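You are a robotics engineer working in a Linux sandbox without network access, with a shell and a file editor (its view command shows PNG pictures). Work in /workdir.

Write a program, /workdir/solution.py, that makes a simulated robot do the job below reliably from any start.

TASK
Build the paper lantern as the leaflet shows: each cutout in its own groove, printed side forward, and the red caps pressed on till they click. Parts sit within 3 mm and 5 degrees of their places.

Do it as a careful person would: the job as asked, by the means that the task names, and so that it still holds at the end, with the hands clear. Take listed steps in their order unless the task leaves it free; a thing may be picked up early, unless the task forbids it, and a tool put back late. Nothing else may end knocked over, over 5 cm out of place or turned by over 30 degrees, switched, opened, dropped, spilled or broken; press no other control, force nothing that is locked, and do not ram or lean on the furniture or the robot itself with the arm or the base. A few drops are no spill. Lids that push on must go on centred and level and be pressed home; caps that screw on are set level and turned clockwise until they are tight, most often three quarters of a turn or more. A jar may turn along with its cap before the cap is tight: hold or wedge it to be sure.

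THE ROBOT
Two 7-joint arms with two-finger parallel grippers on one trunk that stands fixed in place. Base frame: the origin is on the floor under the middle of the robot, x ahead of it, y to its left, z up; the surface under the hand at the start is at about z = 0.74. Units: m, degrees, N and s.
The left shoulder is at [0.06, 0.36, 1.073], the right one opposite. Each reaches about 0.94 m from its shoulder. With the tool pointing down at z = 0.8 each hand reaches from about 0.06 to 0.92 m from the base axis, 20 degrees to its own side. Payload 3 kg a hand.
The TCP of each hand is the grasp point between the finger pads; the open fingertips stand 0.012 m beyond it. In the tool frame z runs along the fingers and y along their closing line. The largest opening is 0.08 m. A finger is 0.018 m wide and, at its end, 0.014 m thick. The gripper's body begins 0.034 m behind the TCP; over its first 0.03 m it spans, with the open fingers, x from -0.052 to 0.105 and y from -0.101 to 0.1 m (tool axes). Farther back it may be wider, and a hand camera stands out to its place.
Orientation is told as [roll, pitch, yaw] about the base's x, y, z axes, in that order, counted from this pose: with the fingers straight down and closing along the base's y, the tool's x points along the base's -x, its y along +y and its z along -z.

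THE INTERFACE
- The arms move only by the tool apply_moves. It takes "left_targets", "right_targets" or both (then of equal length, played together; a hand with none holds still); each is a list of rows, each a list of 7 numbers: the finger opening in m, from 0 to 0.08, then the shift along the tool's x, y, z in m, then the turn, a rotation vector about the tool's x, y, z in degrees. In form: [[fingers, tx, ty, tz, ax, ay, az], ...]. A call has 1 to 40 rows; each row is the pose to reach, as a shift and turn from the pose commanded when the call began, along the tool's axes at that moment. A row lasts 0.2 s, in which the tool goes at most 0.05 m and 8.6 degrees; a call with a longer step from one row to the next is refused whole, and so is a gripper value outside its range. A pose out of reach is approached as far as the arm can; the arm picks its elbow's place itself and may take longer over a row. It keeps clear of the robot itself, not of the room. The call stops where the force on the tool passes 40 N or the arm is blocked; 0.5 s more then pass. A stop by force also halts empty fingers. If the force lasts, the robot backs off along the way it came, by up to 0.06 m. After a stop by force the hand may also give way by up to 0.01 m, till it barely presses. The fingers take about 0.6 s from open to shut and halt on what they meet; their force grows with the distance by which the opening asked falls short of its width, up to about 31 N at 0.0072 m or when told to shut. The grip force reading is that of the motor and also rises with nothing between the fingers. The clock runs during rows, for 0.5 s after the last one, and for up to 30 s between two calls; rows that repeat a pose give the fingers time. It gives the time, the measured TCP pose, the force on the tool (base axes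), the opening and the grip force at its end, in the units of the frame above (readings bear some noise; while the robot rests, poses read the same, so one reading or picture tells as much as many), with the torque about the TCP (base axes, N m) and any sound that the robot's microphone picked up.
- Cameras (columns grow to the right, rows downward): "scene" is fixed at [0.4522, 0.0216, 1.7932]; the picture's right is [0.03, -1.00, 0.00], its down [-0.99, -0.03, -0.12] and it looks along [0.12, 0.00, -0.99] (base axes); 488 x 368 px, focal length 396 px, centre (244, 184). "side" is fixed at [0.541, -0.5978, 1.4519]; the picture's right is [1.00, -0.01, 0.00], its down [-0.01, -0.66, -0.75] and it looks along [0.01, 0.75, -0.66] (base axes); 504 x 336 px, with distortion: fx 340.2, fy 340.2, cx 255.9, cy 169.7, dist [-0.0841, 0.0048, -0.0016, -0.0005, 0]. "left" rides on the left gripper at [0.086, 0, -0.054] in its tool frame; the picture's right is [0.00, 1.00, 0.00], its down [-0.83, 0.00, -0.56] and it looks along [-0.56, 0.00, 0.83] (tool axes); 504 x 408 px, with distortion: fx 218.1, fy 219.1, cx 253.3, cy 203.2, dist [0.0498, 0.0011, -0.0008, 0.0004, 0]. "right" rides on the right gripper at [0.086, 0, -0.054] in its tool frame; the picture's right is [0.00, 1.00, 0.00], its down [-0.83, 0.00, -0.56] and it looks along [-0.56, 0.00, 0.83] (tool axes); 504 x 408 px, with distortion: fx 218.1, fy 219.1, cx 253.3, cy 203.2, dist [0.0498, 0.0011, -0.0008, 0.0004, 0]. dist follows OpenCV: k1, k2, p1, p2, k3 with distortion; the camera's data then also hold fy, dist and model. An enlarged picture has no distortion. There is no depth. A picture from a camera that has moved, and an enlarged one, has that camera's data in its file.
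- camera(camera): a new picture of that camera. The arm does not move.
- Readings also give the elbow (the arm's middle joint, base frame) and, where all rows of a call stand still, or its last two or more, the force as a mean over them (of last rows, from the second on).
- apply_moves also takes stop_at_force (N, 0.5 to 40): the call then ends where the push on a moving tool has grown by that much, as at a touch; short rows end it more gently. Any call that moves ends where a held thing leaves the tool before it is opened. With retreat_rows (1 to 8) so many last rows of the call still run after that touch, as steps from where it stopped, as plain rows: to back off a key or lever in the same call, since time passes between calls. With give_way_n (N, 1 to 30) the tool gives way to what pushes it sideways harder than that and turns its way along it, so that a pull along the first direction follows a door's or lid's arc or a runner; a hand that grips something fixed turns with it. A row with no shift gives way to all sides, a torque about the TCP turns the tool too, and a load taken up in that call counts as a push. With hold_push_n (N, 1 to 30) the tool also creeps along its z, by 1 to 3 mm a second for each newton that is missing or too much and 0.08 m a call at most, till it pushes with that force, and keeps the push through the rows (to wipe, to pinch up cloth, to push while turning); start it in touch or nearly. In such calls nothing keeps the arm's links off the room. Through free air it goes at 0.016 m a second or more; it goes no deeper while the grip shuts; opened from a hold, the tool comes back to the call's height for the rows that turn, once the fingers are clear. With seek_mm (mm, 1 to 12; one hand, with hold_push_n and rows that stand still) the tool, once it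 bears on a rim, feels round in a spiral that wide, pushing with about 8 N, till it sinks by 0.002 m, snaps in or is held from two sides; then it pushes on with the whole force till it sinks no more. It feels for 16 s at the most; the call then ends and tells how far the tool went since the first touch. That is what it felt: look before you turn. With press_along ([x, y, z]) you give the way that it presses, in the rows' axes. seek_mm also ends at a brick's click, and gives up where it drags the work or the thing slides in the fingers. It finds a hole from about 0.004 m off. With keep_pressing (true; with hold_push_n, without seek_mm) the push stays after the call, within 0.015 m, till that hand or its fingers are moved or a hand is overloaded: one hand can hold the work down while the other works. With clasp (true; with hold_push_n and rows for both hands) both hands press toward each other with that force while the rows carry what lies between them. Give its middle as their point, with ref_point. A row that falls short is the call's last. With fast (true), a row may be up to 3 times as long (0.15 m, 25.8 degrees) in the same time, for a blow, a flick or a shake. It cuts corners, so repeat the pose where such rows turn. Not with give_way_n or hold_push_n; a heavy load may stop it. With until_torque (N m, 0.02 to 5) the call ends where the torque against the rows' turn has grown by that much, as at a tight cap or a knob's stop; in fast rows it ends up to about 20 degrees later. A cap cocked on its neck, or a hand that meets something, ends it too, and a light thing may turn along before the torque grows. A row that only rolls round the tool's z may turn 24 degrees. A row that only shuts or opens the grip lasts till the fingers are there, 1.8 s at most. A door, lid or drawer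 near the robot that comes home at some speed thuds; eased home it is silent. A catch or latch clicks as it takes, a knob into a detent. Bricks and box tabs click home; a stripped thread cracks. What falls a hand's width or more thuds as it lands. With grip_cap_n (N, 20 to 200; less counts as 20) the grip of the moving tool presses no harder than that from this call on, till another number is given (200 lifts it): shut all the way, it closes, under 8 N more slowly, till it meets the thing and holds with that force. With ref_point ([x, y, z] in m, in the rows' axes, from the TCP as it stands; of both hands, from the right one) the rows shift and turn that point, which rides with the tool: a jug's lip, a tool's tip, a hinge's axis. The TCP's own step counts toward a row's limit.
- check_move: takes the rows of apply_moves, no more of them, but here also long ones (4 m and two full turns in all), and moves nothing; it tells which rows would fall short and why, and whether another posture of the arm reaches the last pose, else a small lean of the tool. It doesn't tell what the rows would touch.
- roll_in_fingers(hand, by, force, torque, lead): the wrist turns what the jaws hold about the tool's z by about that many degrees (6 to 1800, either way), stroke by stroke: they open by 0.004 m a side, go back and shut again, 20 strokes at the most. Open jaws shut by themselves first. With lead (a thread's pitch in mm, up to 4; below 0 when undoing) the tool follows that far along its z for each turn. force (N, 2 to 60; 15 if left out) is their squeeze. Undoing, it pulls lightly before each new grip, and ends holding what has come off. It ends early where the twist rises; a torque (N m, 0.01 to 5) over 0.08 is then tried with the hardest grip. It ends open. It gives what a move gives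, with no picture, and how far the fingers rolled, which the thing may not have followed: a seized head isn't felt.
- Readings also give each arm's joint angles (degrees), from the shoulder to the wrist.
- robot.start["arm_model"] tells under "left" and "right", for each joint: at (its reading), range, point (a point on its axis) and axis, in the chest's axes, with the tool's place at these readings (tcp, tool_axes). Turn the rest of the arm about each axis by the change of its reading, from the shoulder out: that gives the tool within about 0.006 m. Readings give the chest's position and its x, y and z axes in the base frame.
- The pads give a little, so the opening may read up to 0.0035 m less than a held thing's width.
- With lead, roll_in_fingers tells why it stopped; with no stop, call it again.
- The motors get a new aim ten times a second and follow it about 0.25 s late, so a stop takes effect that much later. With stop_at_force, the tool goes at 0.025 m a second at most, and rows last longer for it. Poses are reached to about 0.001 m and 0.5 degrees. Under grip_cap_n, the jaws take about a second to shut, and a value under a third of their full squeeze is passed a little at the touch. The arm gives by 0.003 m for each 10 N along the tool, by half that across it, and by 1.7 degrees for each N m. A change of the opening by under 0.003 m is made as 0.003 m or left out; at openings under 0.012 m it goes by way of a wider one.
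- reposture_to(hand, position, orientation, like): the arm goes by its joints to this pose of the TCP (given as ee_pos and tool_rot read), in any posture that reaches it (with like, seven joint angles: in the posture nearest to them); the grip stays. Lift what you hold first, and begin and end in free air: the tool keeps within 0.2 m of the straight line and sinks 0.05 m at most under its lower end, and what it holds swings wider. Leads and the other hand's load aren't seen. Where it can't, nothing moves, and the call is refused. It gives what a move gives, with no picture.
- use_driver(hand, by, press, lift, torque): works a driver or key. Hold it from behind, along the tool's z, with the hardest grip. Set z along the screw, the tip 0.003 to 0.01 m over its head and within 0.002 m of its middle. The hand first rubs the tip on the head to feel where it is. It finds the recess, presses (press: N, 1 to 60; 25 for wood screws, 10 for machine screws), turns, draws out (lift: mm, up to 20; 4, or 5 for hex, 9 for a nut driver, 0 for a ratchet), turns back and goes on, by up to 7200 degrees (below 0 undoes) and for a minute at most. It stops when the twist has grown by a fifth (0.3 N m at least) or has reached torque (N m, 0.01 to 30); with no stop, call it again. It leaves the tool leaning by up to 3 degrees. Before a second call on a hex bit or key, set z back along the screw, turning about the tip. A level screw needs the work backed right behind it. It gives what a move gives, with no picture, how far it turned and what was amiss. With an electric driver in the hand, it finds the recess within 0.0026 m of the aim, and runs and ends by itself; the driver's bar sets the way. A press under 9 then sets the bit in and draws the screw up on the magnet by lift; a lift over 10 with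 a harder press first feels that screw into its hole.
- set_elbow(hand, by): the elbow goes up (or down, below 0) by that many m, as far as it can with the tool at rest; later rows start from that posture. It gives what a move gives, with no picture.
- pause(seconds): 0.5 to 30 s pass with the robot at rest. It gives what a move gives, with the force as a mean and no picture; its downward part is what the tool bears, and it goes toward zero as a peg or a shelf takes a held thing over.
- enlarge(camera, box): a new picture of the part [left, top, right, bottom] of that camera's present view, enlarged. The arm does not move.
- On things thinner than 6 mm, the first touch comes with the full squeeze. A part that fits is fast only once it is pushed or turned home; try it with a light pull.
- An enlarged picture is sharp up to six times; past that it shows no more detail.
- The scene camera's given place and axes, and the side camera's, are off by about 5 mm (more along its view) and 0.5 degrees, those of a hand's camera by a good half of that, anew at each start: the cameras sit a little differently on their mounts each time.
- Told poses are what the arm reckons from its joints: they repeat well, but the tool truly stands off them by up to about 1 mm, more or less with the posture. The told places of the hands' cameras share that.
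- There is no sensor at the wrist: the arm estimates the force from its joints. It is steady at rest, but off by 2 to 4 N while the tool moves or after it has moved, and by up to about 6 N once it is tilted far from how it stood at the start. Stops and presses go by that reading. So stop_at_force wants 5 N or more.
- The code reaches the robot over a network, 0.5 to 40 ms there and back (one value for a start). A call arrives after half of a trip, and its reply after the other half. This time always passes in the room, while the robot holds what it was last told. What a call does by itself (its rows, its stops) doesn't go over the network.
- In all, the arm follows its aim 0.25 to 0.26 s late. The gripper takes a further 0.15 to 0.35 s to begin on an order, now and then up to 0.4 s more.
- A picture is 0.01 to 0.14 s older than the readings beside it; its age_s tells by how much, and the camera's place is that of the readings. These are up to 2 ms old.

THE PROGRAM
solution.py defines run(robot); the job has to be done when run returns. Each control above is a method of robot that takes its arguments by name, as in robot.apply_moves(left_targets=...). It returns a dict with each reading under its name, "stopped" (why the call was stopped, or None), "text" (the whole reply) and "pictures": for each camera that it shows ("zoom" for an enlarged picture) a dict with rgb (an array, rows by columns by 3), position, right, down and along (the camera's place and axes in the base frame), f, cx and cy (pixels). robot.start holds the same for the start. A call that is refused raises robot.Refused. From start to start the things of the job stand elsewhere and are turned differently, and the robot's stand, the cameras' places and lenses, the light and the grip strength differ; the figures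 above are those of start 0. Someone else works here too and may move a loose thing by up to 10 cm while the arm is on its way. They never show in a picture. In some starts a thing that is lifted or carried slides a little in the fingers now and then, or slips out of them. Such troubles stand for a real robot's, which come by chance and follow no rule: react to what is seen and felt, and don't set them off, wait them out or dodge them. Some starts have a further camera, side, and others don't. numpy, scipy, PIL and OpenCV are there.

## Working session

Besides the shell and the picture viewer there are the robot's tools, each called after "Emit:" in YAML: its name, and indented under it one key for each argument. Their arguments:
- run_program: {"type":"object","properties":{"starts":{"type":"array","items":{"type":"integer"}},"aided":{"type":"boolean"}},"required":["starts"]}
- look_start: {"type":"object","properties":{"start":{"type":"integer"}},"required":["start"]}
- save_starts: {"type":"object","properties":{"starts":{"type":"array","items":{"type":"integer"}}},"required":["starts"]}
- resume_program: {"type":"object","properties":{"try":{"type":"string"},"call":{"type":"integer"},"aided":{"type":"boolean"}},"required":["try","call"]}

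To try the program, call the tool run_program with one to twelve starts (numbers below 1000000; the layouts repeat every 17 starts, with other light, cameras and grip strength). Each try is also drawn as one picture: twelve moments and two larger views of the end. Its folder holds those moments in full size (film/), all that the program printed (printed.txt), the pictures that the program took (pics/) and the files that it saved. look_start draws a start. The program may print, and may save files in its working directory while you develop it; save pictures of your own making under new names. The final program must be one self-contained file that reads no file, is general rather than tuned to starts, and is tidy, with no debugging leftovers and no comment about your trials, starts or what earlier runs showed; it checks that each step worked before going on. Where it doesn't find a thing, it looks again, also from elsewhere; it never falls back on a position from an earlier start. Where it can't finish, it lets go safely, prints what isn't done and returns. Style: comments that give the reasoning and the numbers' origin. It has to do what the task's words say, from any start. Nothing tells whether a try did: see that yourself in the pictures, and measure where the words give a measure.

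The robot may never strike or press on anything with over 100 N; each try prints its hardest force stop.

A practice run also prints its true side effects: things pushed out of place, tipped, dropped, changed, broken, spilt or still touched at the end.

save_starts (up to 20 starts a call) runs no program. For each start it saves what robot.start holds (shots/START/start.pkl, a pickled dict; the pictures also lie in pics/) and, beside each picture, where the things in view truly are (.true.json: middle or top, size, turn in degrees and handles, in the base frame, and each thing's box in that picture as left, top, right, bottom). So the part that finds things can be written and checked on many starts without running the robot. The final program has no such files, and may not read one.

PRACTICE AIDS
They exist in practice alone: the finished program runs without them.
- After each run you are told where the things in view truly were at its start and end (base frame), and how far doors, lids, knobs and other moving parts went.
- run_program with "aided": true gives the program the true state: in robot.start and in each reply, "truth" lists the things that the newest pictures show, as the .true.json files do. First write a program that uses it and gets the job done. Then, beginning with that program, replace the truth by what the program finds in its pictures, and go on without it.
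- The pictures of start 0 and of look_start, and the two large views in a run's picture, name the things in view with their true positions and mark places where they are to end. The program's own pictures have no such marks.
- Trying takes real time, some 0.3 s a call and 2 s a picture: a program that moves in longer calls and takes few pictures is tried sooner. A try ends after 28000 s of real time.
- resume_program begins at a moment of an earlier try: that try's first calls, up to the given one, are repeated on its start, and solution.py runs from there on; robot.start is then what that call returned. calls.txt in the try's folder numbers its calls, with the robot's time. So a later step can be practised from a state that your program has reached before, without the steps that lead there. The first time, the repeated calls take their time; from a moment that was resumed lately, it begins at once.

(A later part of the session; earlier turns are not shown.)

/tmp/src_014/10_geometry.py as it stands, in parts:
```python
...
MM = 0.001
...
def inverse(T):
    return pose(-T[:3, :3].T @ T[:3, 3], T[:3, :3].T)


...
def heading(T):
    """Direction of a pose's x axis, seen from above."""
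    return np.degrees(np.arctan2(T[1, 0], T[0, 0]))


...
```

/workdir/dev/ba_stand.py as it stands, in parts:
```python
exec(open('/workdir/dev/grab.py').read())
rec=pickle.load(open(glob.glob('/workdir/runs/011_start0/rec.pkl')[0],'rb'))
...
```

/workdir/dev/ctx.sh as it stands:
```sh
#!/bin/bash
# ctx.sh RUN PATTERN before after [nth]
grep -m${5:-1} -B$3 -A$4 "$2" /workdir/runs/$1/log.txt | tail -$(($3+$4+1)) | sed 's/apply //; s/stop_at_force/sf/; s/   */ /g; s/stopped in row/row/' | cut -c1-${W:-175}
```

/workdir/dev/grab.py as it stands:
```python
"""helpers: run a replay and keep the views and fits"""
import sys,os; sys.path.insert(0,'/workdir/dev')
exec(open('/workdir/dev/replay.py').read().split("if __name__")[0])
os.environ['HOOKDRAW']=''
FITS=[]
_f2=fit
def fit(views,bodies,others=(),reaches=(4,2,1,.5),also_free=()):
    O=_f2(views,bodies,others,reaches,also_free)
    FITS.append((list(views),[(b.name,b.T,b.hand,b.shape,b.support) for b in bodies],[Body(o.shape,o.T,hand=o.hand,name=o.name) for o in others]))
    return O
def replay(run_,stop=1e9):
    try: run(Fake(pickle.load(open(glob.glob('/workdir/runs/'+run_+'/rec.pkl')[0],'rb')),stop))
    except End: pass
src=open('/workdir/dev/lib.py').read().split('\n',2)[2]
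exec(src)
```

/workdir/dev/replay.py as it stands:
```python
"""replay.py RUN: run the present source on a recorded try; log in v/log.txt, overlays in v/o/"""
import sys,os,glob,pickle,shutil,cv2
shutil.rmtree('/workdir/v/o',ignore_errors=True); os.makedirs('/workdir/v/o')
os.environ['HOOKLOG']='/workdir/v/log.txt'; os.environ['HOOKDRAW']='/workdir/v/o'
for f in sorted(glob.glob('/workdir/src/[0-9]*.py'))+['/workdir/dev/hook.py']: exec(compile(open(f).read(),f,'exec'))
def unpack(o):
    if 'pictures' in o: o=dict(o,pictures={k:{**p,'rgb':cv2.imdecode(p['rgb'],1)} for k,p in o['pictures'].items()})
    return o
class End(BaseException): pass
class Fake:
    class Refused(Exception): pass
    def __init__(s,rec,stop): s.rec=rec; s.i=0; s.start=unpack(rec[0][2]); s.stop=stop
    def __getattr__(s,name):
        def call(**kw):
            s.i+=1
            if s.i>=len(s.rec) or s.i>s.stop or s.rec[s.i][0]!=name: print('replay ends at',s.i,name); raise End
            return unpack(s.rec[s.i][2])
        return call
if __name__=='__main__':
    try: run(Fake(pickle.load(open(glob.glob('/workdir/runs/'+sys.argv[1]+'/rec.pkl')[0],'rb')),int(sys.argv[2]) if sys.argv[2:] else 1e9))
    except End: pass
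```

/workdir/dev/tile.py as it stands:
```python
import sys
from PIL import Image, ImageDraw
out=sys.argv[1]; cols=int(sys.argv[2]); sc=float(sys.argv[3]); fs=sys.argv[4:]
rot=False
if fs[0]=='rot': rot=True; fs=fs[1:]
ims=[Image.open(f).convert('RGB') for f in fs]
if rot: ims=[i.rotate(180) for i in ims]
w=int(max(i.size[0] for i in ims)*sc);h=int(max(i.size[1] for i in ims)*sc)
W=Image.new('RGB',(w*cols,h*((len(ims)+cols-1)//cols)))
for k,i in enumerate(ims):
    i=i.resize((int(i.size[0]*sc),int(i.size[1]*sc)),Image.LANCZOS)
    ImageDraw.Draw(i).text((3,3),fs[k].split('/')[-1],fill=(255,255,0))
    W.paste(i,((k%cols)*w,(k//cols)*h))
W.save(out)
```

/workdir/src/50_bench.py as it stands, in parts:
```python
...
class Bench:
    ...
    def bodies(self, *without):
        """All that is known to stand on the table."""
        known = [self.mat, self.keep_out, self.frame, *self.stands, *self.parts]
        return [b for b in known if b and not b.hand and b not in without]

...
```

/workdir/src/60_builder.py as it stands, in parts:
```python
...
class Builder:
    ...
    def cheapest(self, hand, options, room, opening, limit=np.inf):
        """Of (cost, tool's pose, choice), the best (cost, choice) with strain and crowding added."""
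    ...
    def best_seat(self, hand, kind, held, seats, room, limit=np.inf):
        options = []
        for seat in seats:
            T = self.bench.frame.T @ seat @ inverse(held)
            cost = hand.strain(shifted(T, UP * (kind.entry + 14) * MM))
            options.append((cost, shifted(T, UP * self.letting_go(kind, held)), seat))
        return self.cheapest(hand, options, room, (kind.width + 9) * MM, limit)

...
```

View /workdir/v/t.png

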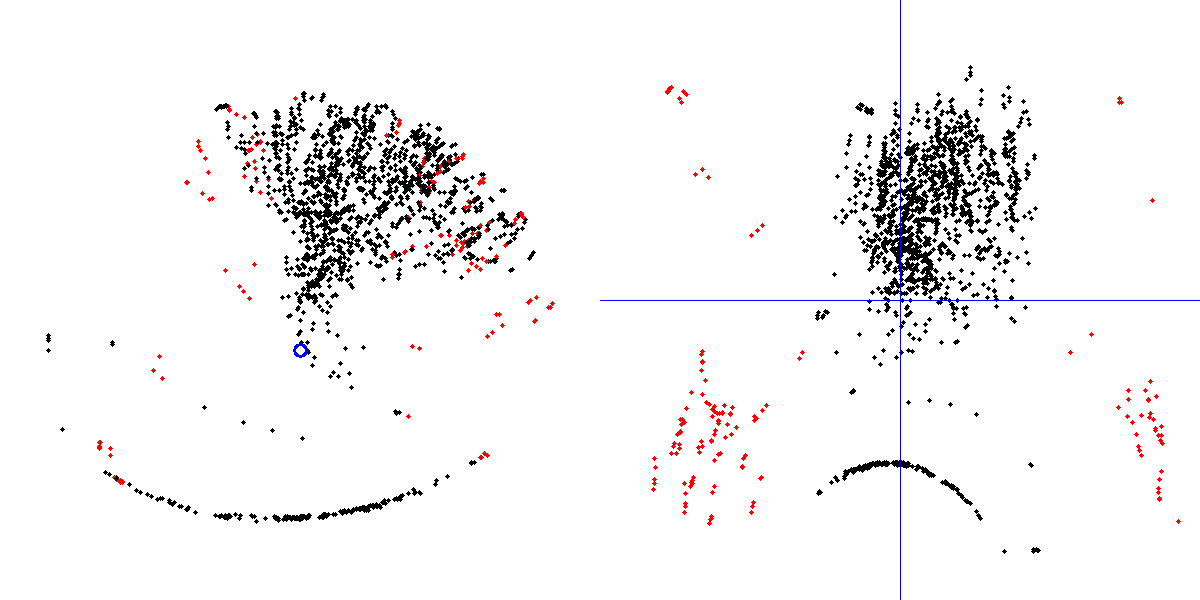

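```bash
cd /workdir; awk '$1>=60' runs/016_start12/log.txt | grep -v "apply\|off seat" | cut -c1-150 | head -24; echo; awk '$1>=85' runs/016_start9/log.txt | grep -v "apply\|off seat" | grep -B2 -A12 slipped | cut -c1-150;  dev/ctx.sh 016_start9 slipped 3 0
```

```text
 60 106.0 TROUBLE the tealight slipped out of the fingers
 60 106.0 find_again tealight
 60 106.0 survey
 70 124.7 examine tealight
 72 128.7   fit [72] tealight 1.00/89 moved [-0.1 0.2 -0.2][0.0 0.3 -0.0] at [540.4 -52.3 747.8] 0.0 tilt 0.3
 74 131.7   fit [72, 74] tealight 0.99/183 moved [0.0 -0.1 0.4][0.2 -0.2 -0.0] at [540.5 -52.4 748.2] -0.0 tilt 0.3
 74 131.7   fit [72, 74] tealight 1.00/183 moved [0.2 0.0 -0.5][-0.2 0.1 -0.0] at [540.7 -52.4 747.7] -0.0 tilt 0.3
 74 131.7 plan tealight left cost 4.8 grasp [0.0 0.0 20.5] lean 0 seat [-42.0 88.0 14.0] 20 cpu 2.0
 74 131.7 take 
 77 140.7   fit [77] tealight 1.00/121 moved [-0.2 0.3 0.1][0.0 -0.1 -0.0] at [541.0 -53.1 747.8] -0.0 tilt 0.2
 79 146.4   fit [79] tealight 0.99/134 moved [-0.2 0.2 0.3][-0.5 -0.1 -0.0] at [540.8 -52.4 748.1] -0.0 tilt 0.4
 79 146.4   fit [77, 79] tealight 0.99/256 moved [-0.0 -0.0 -0.1][0.2 0.0 -0.0] at [540.8 -52.4 748.0] -0.0 tilt 0.2
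 83 152.8 set_in left  
 86 155.5   fit [85, 86] frame 0.95/1118 moved [-0.3 0.0 0.1][-0.0 -0.0 -0.0] at [612.9 169.2 747.5] -89.9 tilt 0.1
 86 155.5   fit [86] tealight 1.00/59 moved [0.3 -0.1 0.4][-0.2 -0.9 -0.0] at [0.3 -0.1 0.4] -0.0 tilt 179.1
 89 162.3   fit [88, 89] frame 0.89/377 moved [-0.4 -0.1 0.3][-0.1 -0.0 0.0] at [613.3 169.1 747.8] -89.9 tilt 0.2
 89 162.3   fit [89] tealight 1.00/78 moved [0.2 -0.1 0.4][-0.6 -1.2 0.1] at [0.2 -0.1 0.4] 0.1 tilt 178.7
 92 163.9   fit [91, 92] frame 0.88/373 moved [-0.3 -0.2 0.1][-0.0 0.0 -0.0] at [613.1 169.4 747.9] -89.9 tilt 0.2
 92 163.9   fit [92] tealight 1.00/78 moved [0.2 -0.1 0.4][-0.5 -1.1 0.1] at [0.2 -0.1 0.4] 0.1 tilt 178.7
 99 172.3   fit [98, 99] frame 0.94/763 moved [-0.4 0.1 -0.2][0.1 0.1 0.0] at [613.2 169.8 747.7] -89.9 tilt 0.1
 99 172.3   fit [98] tealight 0.98/64 moved [0.1 0.0 -0.1][-0.3 0.0 -0.0] at [701.4 211.4 761.5] 20.1 tilt 0.1
 99 172.3 seated tealight True [0.1 -0.5 -0.1][-0.3 0.0 -0.0] cpu 0.5
 99 172.3 TROUBLE neither hand can bring the tealight to its place
 99 172.3 TROUBLE neither hand can bring the tealight to its place

 82 142.7 l 7 [0.0 21.6 -0.1 -162.6] -> [573.0 -30.2 934.2] F [1.4 0.9 -0.9] w 35.3 g 22 
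 82 142.7 set_in left 
 83 145.6 l 14 [0.0 217.5 1.2 29.1] -> [573.4 188.8 935.1] F [1.2 0.6 0.9] w 0.0 g 13 heard: thud | row 13 (left hand): the held thing left the tool
 83 145.6 TROUBLE the tealight slipped out of the fingers
```

```bash
cd /workdir; dev/ctx.sh 016_start7 "in the way at" 6 0; echo; dev/ctx.sh 016_start7 "caught 5" 16 0 | grep -v "off seat\|frame"; echo; dev/ctx.sh 016_start7 "star caught" 14 3;  echo; dev/ctx.sh 016_start15 "caught" 16 0 | grep -v "frame"
```

```text
 81 148.2 fit [81] tealight 1.00/91 moved [-0.8 -0.8 -2.4][-0.9 -0.2 -0.0] at [525.7 -193.2 742.9] -0.0 tilt 18.3
 82 154.6 l 6 [50.9 -41.7 -30.5 124.9] {'sf': 8.0} -> [518.2 -194.0 802.2] F [0.5 -0.7 -0.2] w 50.9 g 0 
 83 154.6 fit [83] tealight 0.99/103 moved [-0.2 -0.2 -0.2][-0.2 0.3 -0.0] at [526.0 -192.4 742.8] -0.0 tilt 18.0
 83 154.6 fit [81, 83] tealight 0.99/194 moved [-0.0 -0.0 -0.1][0.1 -0.2 -0.0] at [526.0 -192.4 742.7] -0.0 tilt 18.1
 84 155.5 l 1 [50.9 -3.9 -4.0 14.2] -> [519.3 -194.2 787.2] F [0.6 -1.8 0.4] w 50.9 g 0 
 85 157.3 l 3 [50.9 -8.0 -6.5 22.9] {'sf': 8.0} -> [518.8 -193.1 764.0] F [-0.6 -1.8 0.2] w 50.9 g 0 row 2 (left hand): touch
 85 157.3 TROUBLE something is in the way at the tealight

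 94 175.5 set_in left 
 95 180.1 l 20 [0.0 95.9 -177.5 13.6] -> [515.1 9.1 933.7] F [0.1 -0.5 -0.2] w 35.5 g 41 
 96 182.6 l 10 [0.0 37.4 72.2 0.2] -> [515.1 90.1 931.8] F [-1.2 -0.5 0.2] w 35.5 g 40 
 98 182.6 fit [98] tealight 0.93/59 moved [0.8 -0.7 -0.2][1.3 -2.2 0.2] at [0.8 -0.7 -0.2] 0.2 tilt 177.4
 99 189.6 l 6 [0.0 -18.7 -0.6 140.8] {'sf': 8.0} -> [513.3 89.8 789.1] F [-0.5 -0.2 0.5] w 35.5 g 41 
101 189.6 fit [101] tealight 0.98/81 moved [0.7 -0.5 -0.2][1.4 -2.2 0.3] at [0.7 -0.5 -0.2] 0.2 tilt 177.4
102 190.8 l 2 [0.0 0.8 -0.7 0.4] -> [512.3 89.2 789.2] F [-0.3 -0.5 0.2] w 35.5 g 41 
103 192.1 l 3 [0.0 -2.7 -0.5 13.8] {'sf': 8.0} -> [512.9 88.8 782.6] F [-0.3 -0.3 2.0] w 35.5 g 40 row 3 (left hand): touch
104 192.8 l 1 [0.0 1.3 0.2 -7.2] -> [512.6 89.3 790.1] F [0.4 0.0 -0.8] w 35.5 g 41 
104 192.8 TROUBLE the tealight caught 5 mm short of its seat

190 340.1 l 15 [0.0 -39.1 -84.3 -0.3] -> [580.1 47.5 1013.1] F [0.4 0.7 0.5] w 1.4 g 41 
190 340.1 off seat [-0.4 -0.8 155.0][-0.2 -0.1 0.0]
192 340.1 fit [191, 192] frame 0.90/842 moved [-1.9 0.1 -0.4][0.2 0.9 -0.0] at [573.4 13.2 744.0] 12.2 tilt 0.7
192 340.1 fit [192] corners 1.00/6 moved [0.3 0.0 -0.1][0.0 0.0 0.0] at [-15.4 -0.0 101.1] -0.0 tilt 0.1
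193 343.1 l 4 [0.0 2.2 1.0 44.8] {'sf': 8.0} -> [583.0 46.8 968.2] F [-0.5 -0.7 0.0] w 1.4 g 41 
193 343.1 off seat [0.3 0.4 111.0][0.1 -0.2 -0.2]
195 343.1 fit [194, 195] frame 0.93/827 moved [-0.1 -0.2 -0.0][-0.0 0.0 0.0] at [573.7 13.6 744.0] 12.2 tilt 0.7
195 343.1 fit [195] corners 1.00/6 moved [0.3 0.0 -0.0][-0.0 0.0 -0.0] at [-15.4 -0.0 101.0] 0.0 tilt 0.1
196 344.4 l 2 [0.0 0.1 -0.0 1.0] -> [583.1 46.4 967.2] F [-0.1 0.0 -0.9] w 1.4 g 41 
196 344.4 off seat [-0.1 -0.3 110.0][0.1 -0.2 -0.3]
197 349.0 l 19 [0.0 -0.6 0.0 93.5] {'sf': 8.0} -> [582.8 45.6 877.7] F [0.4 -1.2 -1.0] w 1.4 g 41 row 19 (left hand): touch
197 349.0 off seat [0.4 -0.6 20.5][0.1 -0.2 -0.2]
198 351.5 l 10 [0.0 -0.4 0.4 -90.4] -> [582.6 46.0 968.6] F [-0.5 -0.3 0.4] w 1.4 g 41 
198 351.5 off seat [-1.4 -1.0 111.5][-0.1 0.2 -0.2]
198 351.5 TROUBLE the star caught 4 mm short of its seat
198 351.5 set_in left 
198 351.5 TROUBLE the left hand can't bring the star to its place
198 351.5 set_in left 

 70 122.0 fit [70] tealight 0.99/78 moved [0.4 -0.1 0.1][-0.3 -0.8 0.1] at [0.4 -0.1 0.1] 0.1 tilt 179.1
 71 123.4 l 3 [0.0 0.3 0.0 -0.8] {'sf': 8.0} -> [700.6 76.7 796.5] F [-0.1 -0.6 -0.5] w 35.2 g 28 
 71 123.4 off seat [-0.3 -0.3 12.6][-0.2 -0.1 0.0]
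 73 123.4 fit [73] tealight 0.99/80 moved [0.7 -0.0 -0.4][-0.2 0.5 -0.1] at [0.7 -0.0 -0.4] -0.1 tilt 179.5
 74 124.8 l 3 [0.0 -0.2 0.3 0.8] {'sf': 8.0} -> [701.2 76.2 794.9] F [0.4 -0.7 -1.3] w 35.2 g 28 
 74 124.8 off seat [-0.2 0.2 11.6][0.1 0.3 0.1]
 76 124.8 fit [76] tealight 0.99/80 moved [0.7 -0.1 -0.4][-0.2 0.4 -0.1] at [0.7 -0.1 -0.4] -0.1 tilt 179.6
 77 126.1 l 2 [0.0 -0.3 -0.3 1.0] -> [700.7 75.2 794.3] F [1.6 -0.6 -0.6] w 35.2 g 28 
 77 126.1 off seat [0.6 -0.1 11.0][-0.1 0.2 0.1]
 78 127.2 l 3 [0.0 2.1 0.1 13.8] {'sf': 8.0} -> [700.7 76.0 788.8] F [-0.1 2.1 0.3] w 35.2 g 28 row 3 (left hand): touch
 78 127.2 off seat [-0.2 -0.1 5.5][-0.1 0.2 0.1]
 79 127.9 l 1 [0.0 -0.9 -0.0 -6.4] -> [700.9 76.1 795.3] F [1.1 0.0 0.4] w 35.2 g 27 
 79 127.9 off seat [-0.3 0.1 12.0][-0.1 0.2 0.1]
 79 127.9 TROUBLE the tealight caught 6 mm short of its seat
```

```bash
cd /workdir; grep -E "calibrate|fit.*frame" runs/016_start7/log.txt | awk '{print}' | cut -c1-175 | awk 'NR<=12 || NR%3==0' | sed 's/   */ /g' | head -34; cat > /tmp/t.py <<'E'
exec(open('/workdir/dev/grab.py').read())
_pl0=Builder.plan
def pl(self,parts,seats):
    try: return _pl0(self,parts,seats)
    except Trouble:
        print([ (b.name,np.round(b.T[:3,3]*1000).tolist(),round(heading(b.T))) for b in self.bench.bodies()])
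        for part in parts:
            kind, room = part.kind, self.bench.room(part)
            for hand in self.bench.hands:
                tk=[];st=[]
                for grip,cost in kind.grips:
                    options = [(c, part.T @ turned @ grip, turned @ grip) for turned, c in kind.turns]
                    tk.append(self.cheapest(hand, options, room, (kind.width + kind.room) * MM)[0])
                    st.append(self.best_seat(hand, kind, inverse(grip), seats, room)[0])
                print(hand.side,'take',np.round(tk,1)[:20],'seat',np.round(st,1)[:20])
        raise End
Builder.plan=pl
replay(sys.argv[1])
E
python /tmp/t.py 016_start12; python /tmp/t.py 016_start16
```

```text
 11 21.3 fit [11] frame 0.90/652 moved [-1.1 -0.7 3.7][0.2 0.0 -0.0] at [577.4 12.5 751.7] 12.6 tilt 0.2
 26 46.0 calibrate [-2.6 -1.9 0.3][-0.5 0.2 0.8][0.1 -0.7 1.6] [2.9 -1.3 4.4][0.1 0.1 -0.1][-0.1 0.7 -1.6] cpu 1.4
 98 182.6 fit [97, 98] frame 0.87/1045 moved [1.1 -0.6 -2.1][0.0 -0.1 0.0] at [572.9 13.3 743.5] 12.3 tilt 0.5
101 189.6 fit [100, 101] frame 0.73/437 moved [0.4 0.0 0.2][-0.1 -0.1 0.2] at [572.1 11.6 743.7] 12.1 tilt 0.5
109 201.7 fit [108, 109] frame 0.72/851 moved [-0.3 -1.0 -0.1][-0.5 0.0 -0.1] at [576.6 15.2 743.7] 11.9 tilt 0.4
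112 208.6 fit [111, 112] frame 0.70/400 moved [1.0 -0.2 1.2][0.1 0.7 0.6] at [576.1 15.4 744.9] 12.2 tilt 0.4
120 222.3 fit [119, 120] frame 0.96/742 moved [0.9 0.4 -1.3][0.6 -0.0 0.6] at [573.4 12.7 743.6] 12.3 tilt 0.6
123 229.0 fit [122, 123] frame 0.97/549 moved [0.4 -0.3 0.1][-0.1 -0.0 0.2] at [574.6 11.6 743.7] 12.2 tilt 0.5
126 230.5 fit [125, 126] frame 0.94/552 moved [-0.1 0.2 0.0][-0.0 -0.0 -0.0] at [574.5 11.7 743.7] 12.1 tilt 0.5
134 242.3 fit [133, 134] frame 0.86/1090 moved [0.6 -1.1 0.8][-0.9 -0.5 0.6] at [573.6 13.9 744.5] 12.1 tilt 0.6
147 267.0 fit [146, 147] frame 0.92/774 moved [-0.4 0.7 1.3][0.6 0.3 -0.2] at [573.8 13.7 745.8] 12.7 tilt 0.2
150 273.9 fit [149, 150] frame 0.95/608 moved [-0.1 -0.1 -0.5][0.0 -0.1 0.0] at [574.1 14.1 745.3] 12.7 tilt 0.1
172 305.9 fit [171, 172] frame 0.93/839 moved [0.0 -0.3 -0.0][0.0 -0.0 -0.0] at [574.0 14.2 743.1] 12.2 tilt 0.6
195 343.1 fit [194, 195] frame 0.93/827 moved [-0.1 -0.2 -0.0][-0.0 0.0 0.0] at [573.7 13.6 744.0] 12.2 tilt 0.7
Trying again, since the tealight slipped out of the fingers.
[('mat', [689.0, 170.0, 738.0], 90), ('', [689.0, 170.0, 738.0], -90), ('frame', [613.0, 170.0, 748.0], -90), ('stand', [735.0, -50.0, 748.0], -90), ('stand', [755.0, 390.0, 748.0], -90), ('mountain', [696.0, -50.0, 753.0], -90), ('gate', [736.0, -50.0, 753.0], -90), ('village', [776.0, -50.0, 753.0], -90), ('fir', [695.0, 390.0, 753.0], -90), ('star', [735.0, 390.0, 754.0], -90), ('forest', [776.0, 390.0, 753.0], -90), ('diffuser', [816.0, 390.0, 753.0], -90), ('roof', [552.0, 435.0, 746.0], 76), ('tealight', [620.0, -4.0, 748.0], 0), ('cap', [443.0, -28.0, 739.0], 0), ('cap', [696.0, -189.0, 748.0], 0), ('tealight', [701.0, 211.0, 762.0], 20)]
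left take [inf inf inf inf inf inf inf inf 4.1] seat [9.  5.  8.5 1.4 4.4 5.3 9.2 inf inf]
right take [10.3  inf  inf  inf  inf  inf  inf  inf  5.9] seat [inf inf inf inf inf inf inf inf inf]
[('mat', [690.0, 120.0, 738.0], 90), ('', [690.0, 120.0, 738.0], -90), ('frame', [550.0, 105.0, 747.0], -86), ('stand', [735.0, -100.0, 748.0], -90), ('stand', [754.0, 340.0, 747.0], -90), ('mountain', [695.0, -100.0, 754.0], -90), ('gate', [735.0, -100.0, 754.0], -90), ('village', [775.0, -100.0, 753.0], -90), ('fir', [695.0, 340.0, 753.0], -90), ('star', [580.0, 107.0, 763.0], -86), ('forest', [775.0, 340.0, 752.0], -90), ('diffuser', [596.0, 108.0, 762.0], -86), ('roof', [547.0, 341.0, 746.0], 118), ('tealight', [642.0, 69.0, 761.0], 134), ('tealight', [635.0, 152.0, 762.0], 34), ('cap', [652.0, -233.0, 749.0], 0), ('cap', [548.0, -34.0, 748.0], 0)]
left take [1.2 1.1 1.1 1.1 2.  5.5 inf 1.2 1.1 1.1 1.1 1.  4.3 inf 1.2 1.1 1.1 1.1 1.  3. ] seat [inf inf inf inf inf inf inf inf inf inf inf inf inf inf inf inf inf inf inf inf]
right take [inf inf inf 4.2 3.3 2.2 1.6 inf inf inf 4.3 3.4 2.3 1.6 inf inf inf 4.4 3.5 2.4] seat [inf inf inf inf inf inf inf inf inf inf inf inf inf inf inf inf inf inf inf inf]
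```

```bash
cd /workdir; python dev/replay.py 016_start7 28; grep -E "fit|calib" v/log.txt | sed 's/   */ /g' | cut -c1-170; grep -h calibrate runs/016*/log.txt | cut -c21-; python dev/tile.py v/t.png 4 0.48 v/o/013.jpg v/o/015.jpg v/o/017.jpg v/o/018.jpg v/o/02[0-6].jpg; ls v/o
```

```text
replay ends at 29 enlarge
 11 21.3 fit [11] frame 0.90/652 moved [-1.1 -0.7 3.7][0.2 0.0 -0.0] at [577.4 12.5 751.7] 12.6 tilt 0.2
 13 23.6 fit [13] 0.92/602 moved [0.4 0.3 -0.1][-0.0 -0.1 -0.0] at [576.2 10.5 751.6] 12.5 tilt 0.1
 15 26.9 fit [15] 0.95/590 moved [0.1 -0.5 0.3][-0.2 -0.1 0.1] at [571.7 10.8 752.0] 12.6 tilt 0.1
 17 31.5 fit [17] 0.93/805 moved [0.2 -0.9 0.3][-0.1 0.0 0.0] at [577.4 13.6 752.0] 12.6 tilt 0.1
 18 31.5 fit [13, 15, 17, 18] 0.91/2548 moved [0.2 0.2 -1.8][0.0 0.0 0.0] at [574.3 13.5 747.3] 12.8 tilt 0.1
 18 31.5 fit [13, 15, 17, 18] 0.95/37 moved [0.0 0.0 0.0][0.0 0.0 0.0] at [0.0 0.0 0.0] 0.0 tilt 180.0
 21 38.6 fit [21] 0.65/718 moved [-1.6 1.0 0.9][0.4 0.8 -0.7] at [572.8 16.6 752.6] 12.9 tilt 1.0
 23 41.3 fit [23] 0.54/731 moved [0.8 0.3 0.5][0.3 -0.2 0.3] at [575.3 16.5 752.2] 12.9 tilt 0.5
 25 46.0 fit [25] 0.71/614 moved [2.0 0.2 -6.0][-0.4 -0.1 -0.3] at [573.0 13.8 745.7] 13.3 tilt 0.2
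 26 46.0 fit [21, 23, 25, 26] 0.75/2516 moved [-0.4 0.3 -4.9][0.2 -0.0 -0.6] at [574.0 14.9 744.1] 12.2 tilt 0.5
 26 46.0 fit [21, 23, 25, 26] 0.28/36 moved [0.0 0.0 0.0][0.0 0.0 0.0] at [0.0 0.0 0.0] 0.0 tilt 180.0
 26 46.0 calibrate [-2.6 -1.9 0.3][-0.5 0.2 0.8][0.1 -0.7 1.6] [2.9 -1.3 4.4][0.1 0.1 -0.1][-0.1 0.7 -1.6] cpu 1.7
 26 46.0 fit [3, 6, 9] mat 0.86/186 moved [-1.1 -1.7 -1.9][0.0 -0.0 0.1] at [689.7 20.9 738.1] 90.1 tilt 0.0
[2.6 3.4 1.9][-0.3 0.3 -0.1][-1.2 0.2 -0.2] [1.3 -0.8 1.2][-0.1 0.1 0.1][1.2 -0.2 0.2] cpu 1.5
[1.2 0.6 -1.0][-0.0 0.3 -0.0][0.5 0.3 0.2] [2.2 -2.2 0.7][-0.0 -0.1 0.2][-0.5 -0.3 -0.2] cpu 1.4
[-1.0 -2.6 4.5][-0.0 -0.0 0.2][-0.6 -0.0 0.2] [1.0 -0.1 4.2][-0.1 0.3 -0.0][0.6 0.0 -0.2] cpu 1.4
[1.7 1.8 -0.3][0.0 0.1 -0.1][0.4 -0.3 0.2] [0.2 -1.2 -1.9][0.1 0.3 -0.3][-0.4 0.3 -0.2] cpu 1.4
[-1.3 -2.1 2.9][0.2 0.2 0.3][-0.8 -0.1 0.1] [0.1 -0.6 0.9][0.0 -0.5 -0.1][0.8 0.1 -0.1] cpu 1.4
[-0.1 0.6 -2.4][-0.3 0.0 -0.4][0.2 0.6 0.2] [-1.8 2.5 1.7][-0.3 0.0 0.0][-0.2 -0.6 -0.2] cpu 1.4
[-0.9 -0.6 -2.8][0.2 0.3 0.1][0.4 0.1 0.0] [0.0 2.9 -0.8][-0.0 0.0 0.2][-0.4 -0.1 -0.0] cpu 1.4
[-0.5 2.1 5.6][-0.0 0.1 0.1][-0.1 -0.1 0.3] [4.5 1.6 -0.7][0.2 0.1 -0.0][0.1 0.1 -0.3] cpu 1.4
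[0.9 1.4 5.5][-0.3 0.2 -0.2][-1.1 0.0 0.1] [1.6 -1.4 -3.9][-0.3 0.0 0.1][1.1 -0.0 -0.1] cpu 1.5
[-2.6 -1.9 0.3][-0.5 0.2 0.8][0.1 -0.7 1.6] [2.9 -1.3 4.4][0.1 0.1 -0.1][-0.1 0.7 -1.6] cpu 1.4
[-1.2 3.5 0.1][0.0 0.1 -0.2][-0.4 -0.0 0.1] [-0.3 1.6 -3.4][-0.0 0.3 -0.2][0.4 0.0 -0.1] cpu 1.5
[2.1 1.4 -7.7][0.1 0.2 0.2][0.7 0.1 0.4] [-3.3 0.8 0.2][-0.3 -0.0 -0.1][-0.7 -0.1 -0.4] cpu 1.4
003.jpg
006.jpg
009.jpg
011.jpg
013.jpg
015.jpg
017.jpg
018.jpg
021.jpg
023.jpg
025.jpg
026.jpg
```

```bash
cd /workdir; python dev/tile.py v/t.png 2 0.75 v/o/021.jpg v/o/023.jpg v/o/025.jpg v/o/026.jpg
```

```text
(no output)
```

View /workdir/v/t.png

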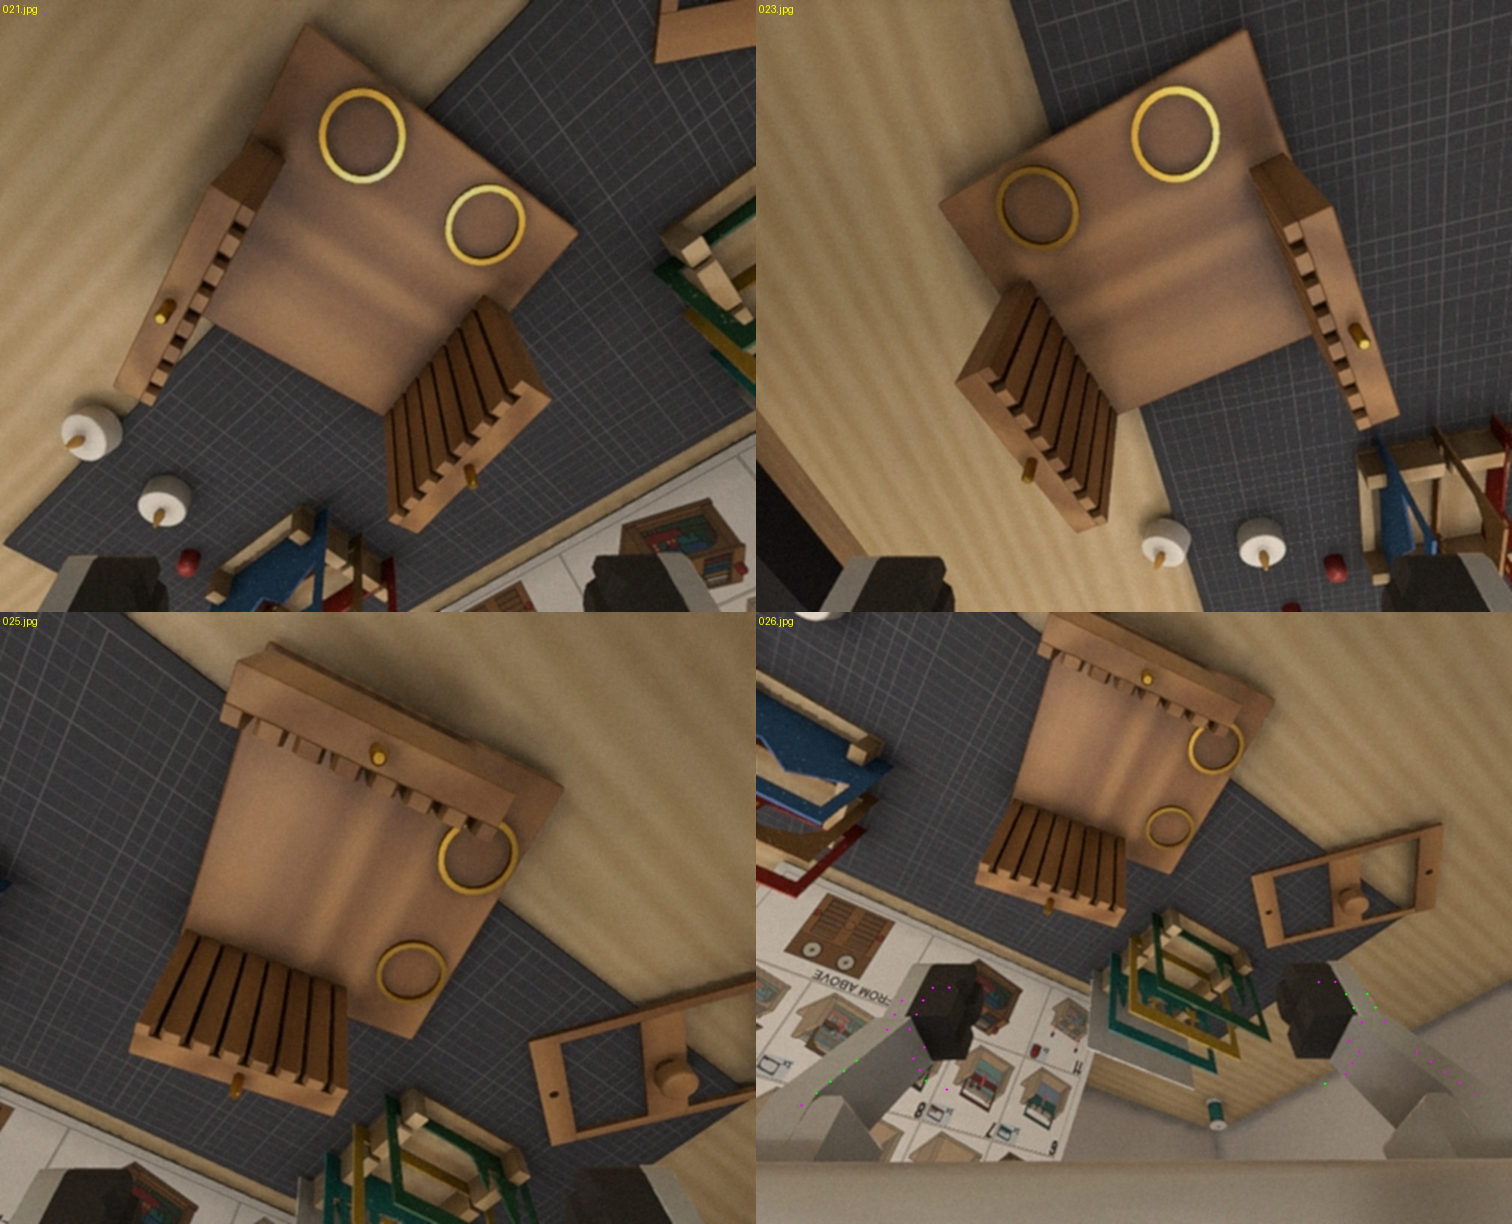

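```bash
cd /workdir; ls shots/0/pics shots/0 | head -20 | tr '\n' ' '; python dev/tile.py v/t.png 4 0.62 $(for i in 1 3 4 5 7 9 10 11; do ls shots/$i/pics/*scene.png; done) runs/016_start9/film/11* runs/016_start2/film/11*
```

```text
shots/0: pics start.pkl  shots/0/pics: 000_left.json 000_left.png 000_left.true.json 000_right.json 000_right.png 000_right.true.json 000_scene.json 000_scene.png 000_scene.true.json 000_side.json 000_side.png 000_side.true.json 
```

View /workdir/v/t.png

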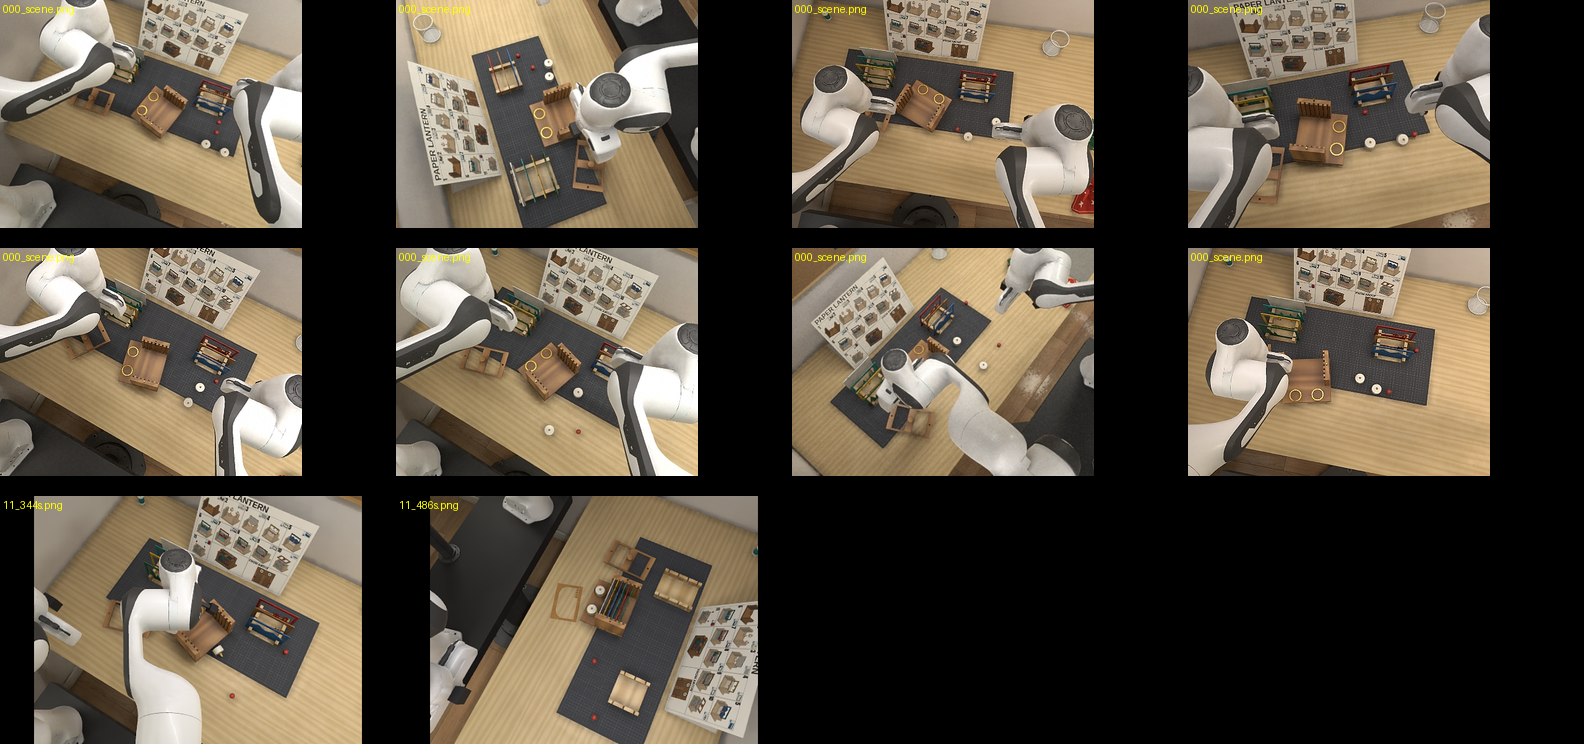

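```bash
cd /workdir; grep -E "plan|seated|TROUBLE" runs/016_start9/log.txt | cut -c1-130 | head -6; grep -h -E "plan" runs/016_start*/log.txt | awk '{print $4}' | sort | uniq -c; for d in runs/01[456]*; do echo $d $(grep -c show_card $d/log.txt) $(grep -E "fit.* (0\.[0-5].)/" $d/log.txt | grep -E "tilt 1[67]" | awk '{print $5}' | tr '\n' ' ') $(grep -A1 show_card $d/log.txt >/dev/null; grep -E "fit \[[0-9]+\] (diffuser|star|mountain|forest|village|fir|gate) .*at \[4[12]" $d/log.txt | sed -E 's/.*\] ([a-z]+) ([0-9.]+).*tilt (.*)/\1:\2:\3/') g$(grep -m1 "w 1\.. g" $d/log.txt | sed 's/.* g //' | cut -c1-2); done
```

```text
 74 126.6 plan tealight left cost 2.7 grasp [0.0 0.0 21.6] lean 8 seat [-42.0 88.0 14.0] 0 cpu 1.1
 83 145.6 TROUBLE the tealight slipped out of the fingers
157 303.6 TROUBLE not found: tealight
157 303.6 plan tealight right cost 3.0 grasp [0.0 0.0 21.6] lean 8 seat [-42.0 88.0 14.0] 90 cpu 0.7
185 344.1 seated tealight True [-0.0 0.8 0.1][-0.0 0.0 -0.0] cpu 0.4
    self.take(self.plan([p for p in bench.parts if p.name == name and p.seat is None], seats))
      1 1312,
     23 cap
     10 diffuser
      8 fir
      8 forest
      8 gate
      1 in
      8 mountain
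      7 roof
     10 star
     26 tealight
     11 village
runs/014_start0 2 diffuser:0.84:178.2 forest:0.99:176.8 g31
runs/014_start1 2 diffuser:0.87:178.4 star:0.97:173.5 g41
runs/015_start2 2 star:0.91:177.3 g28
runs/015_start6 0 tealight g21
runs/016_start10 2 mountain:0.96:177.5 mountain:0.99:177.4 g23
runs/016_start11 0 g29
runs/016_start12 0 g
runs/016_start13 1 gate:0.96:179.8 g22
runs/016_start14 0 tealight g41
runs/016_start15 0 g28
runs/016_start16 0 g37
runs/016_start2 6 g27
runs/016_start5 0 g22
runs/016_start7 0 tealight g41
runs/016_start8 3 mountain:0.99:177.5 village:0.96:179.1 gate:0.93:178.0 g35
runs/016_start9 0 g
```

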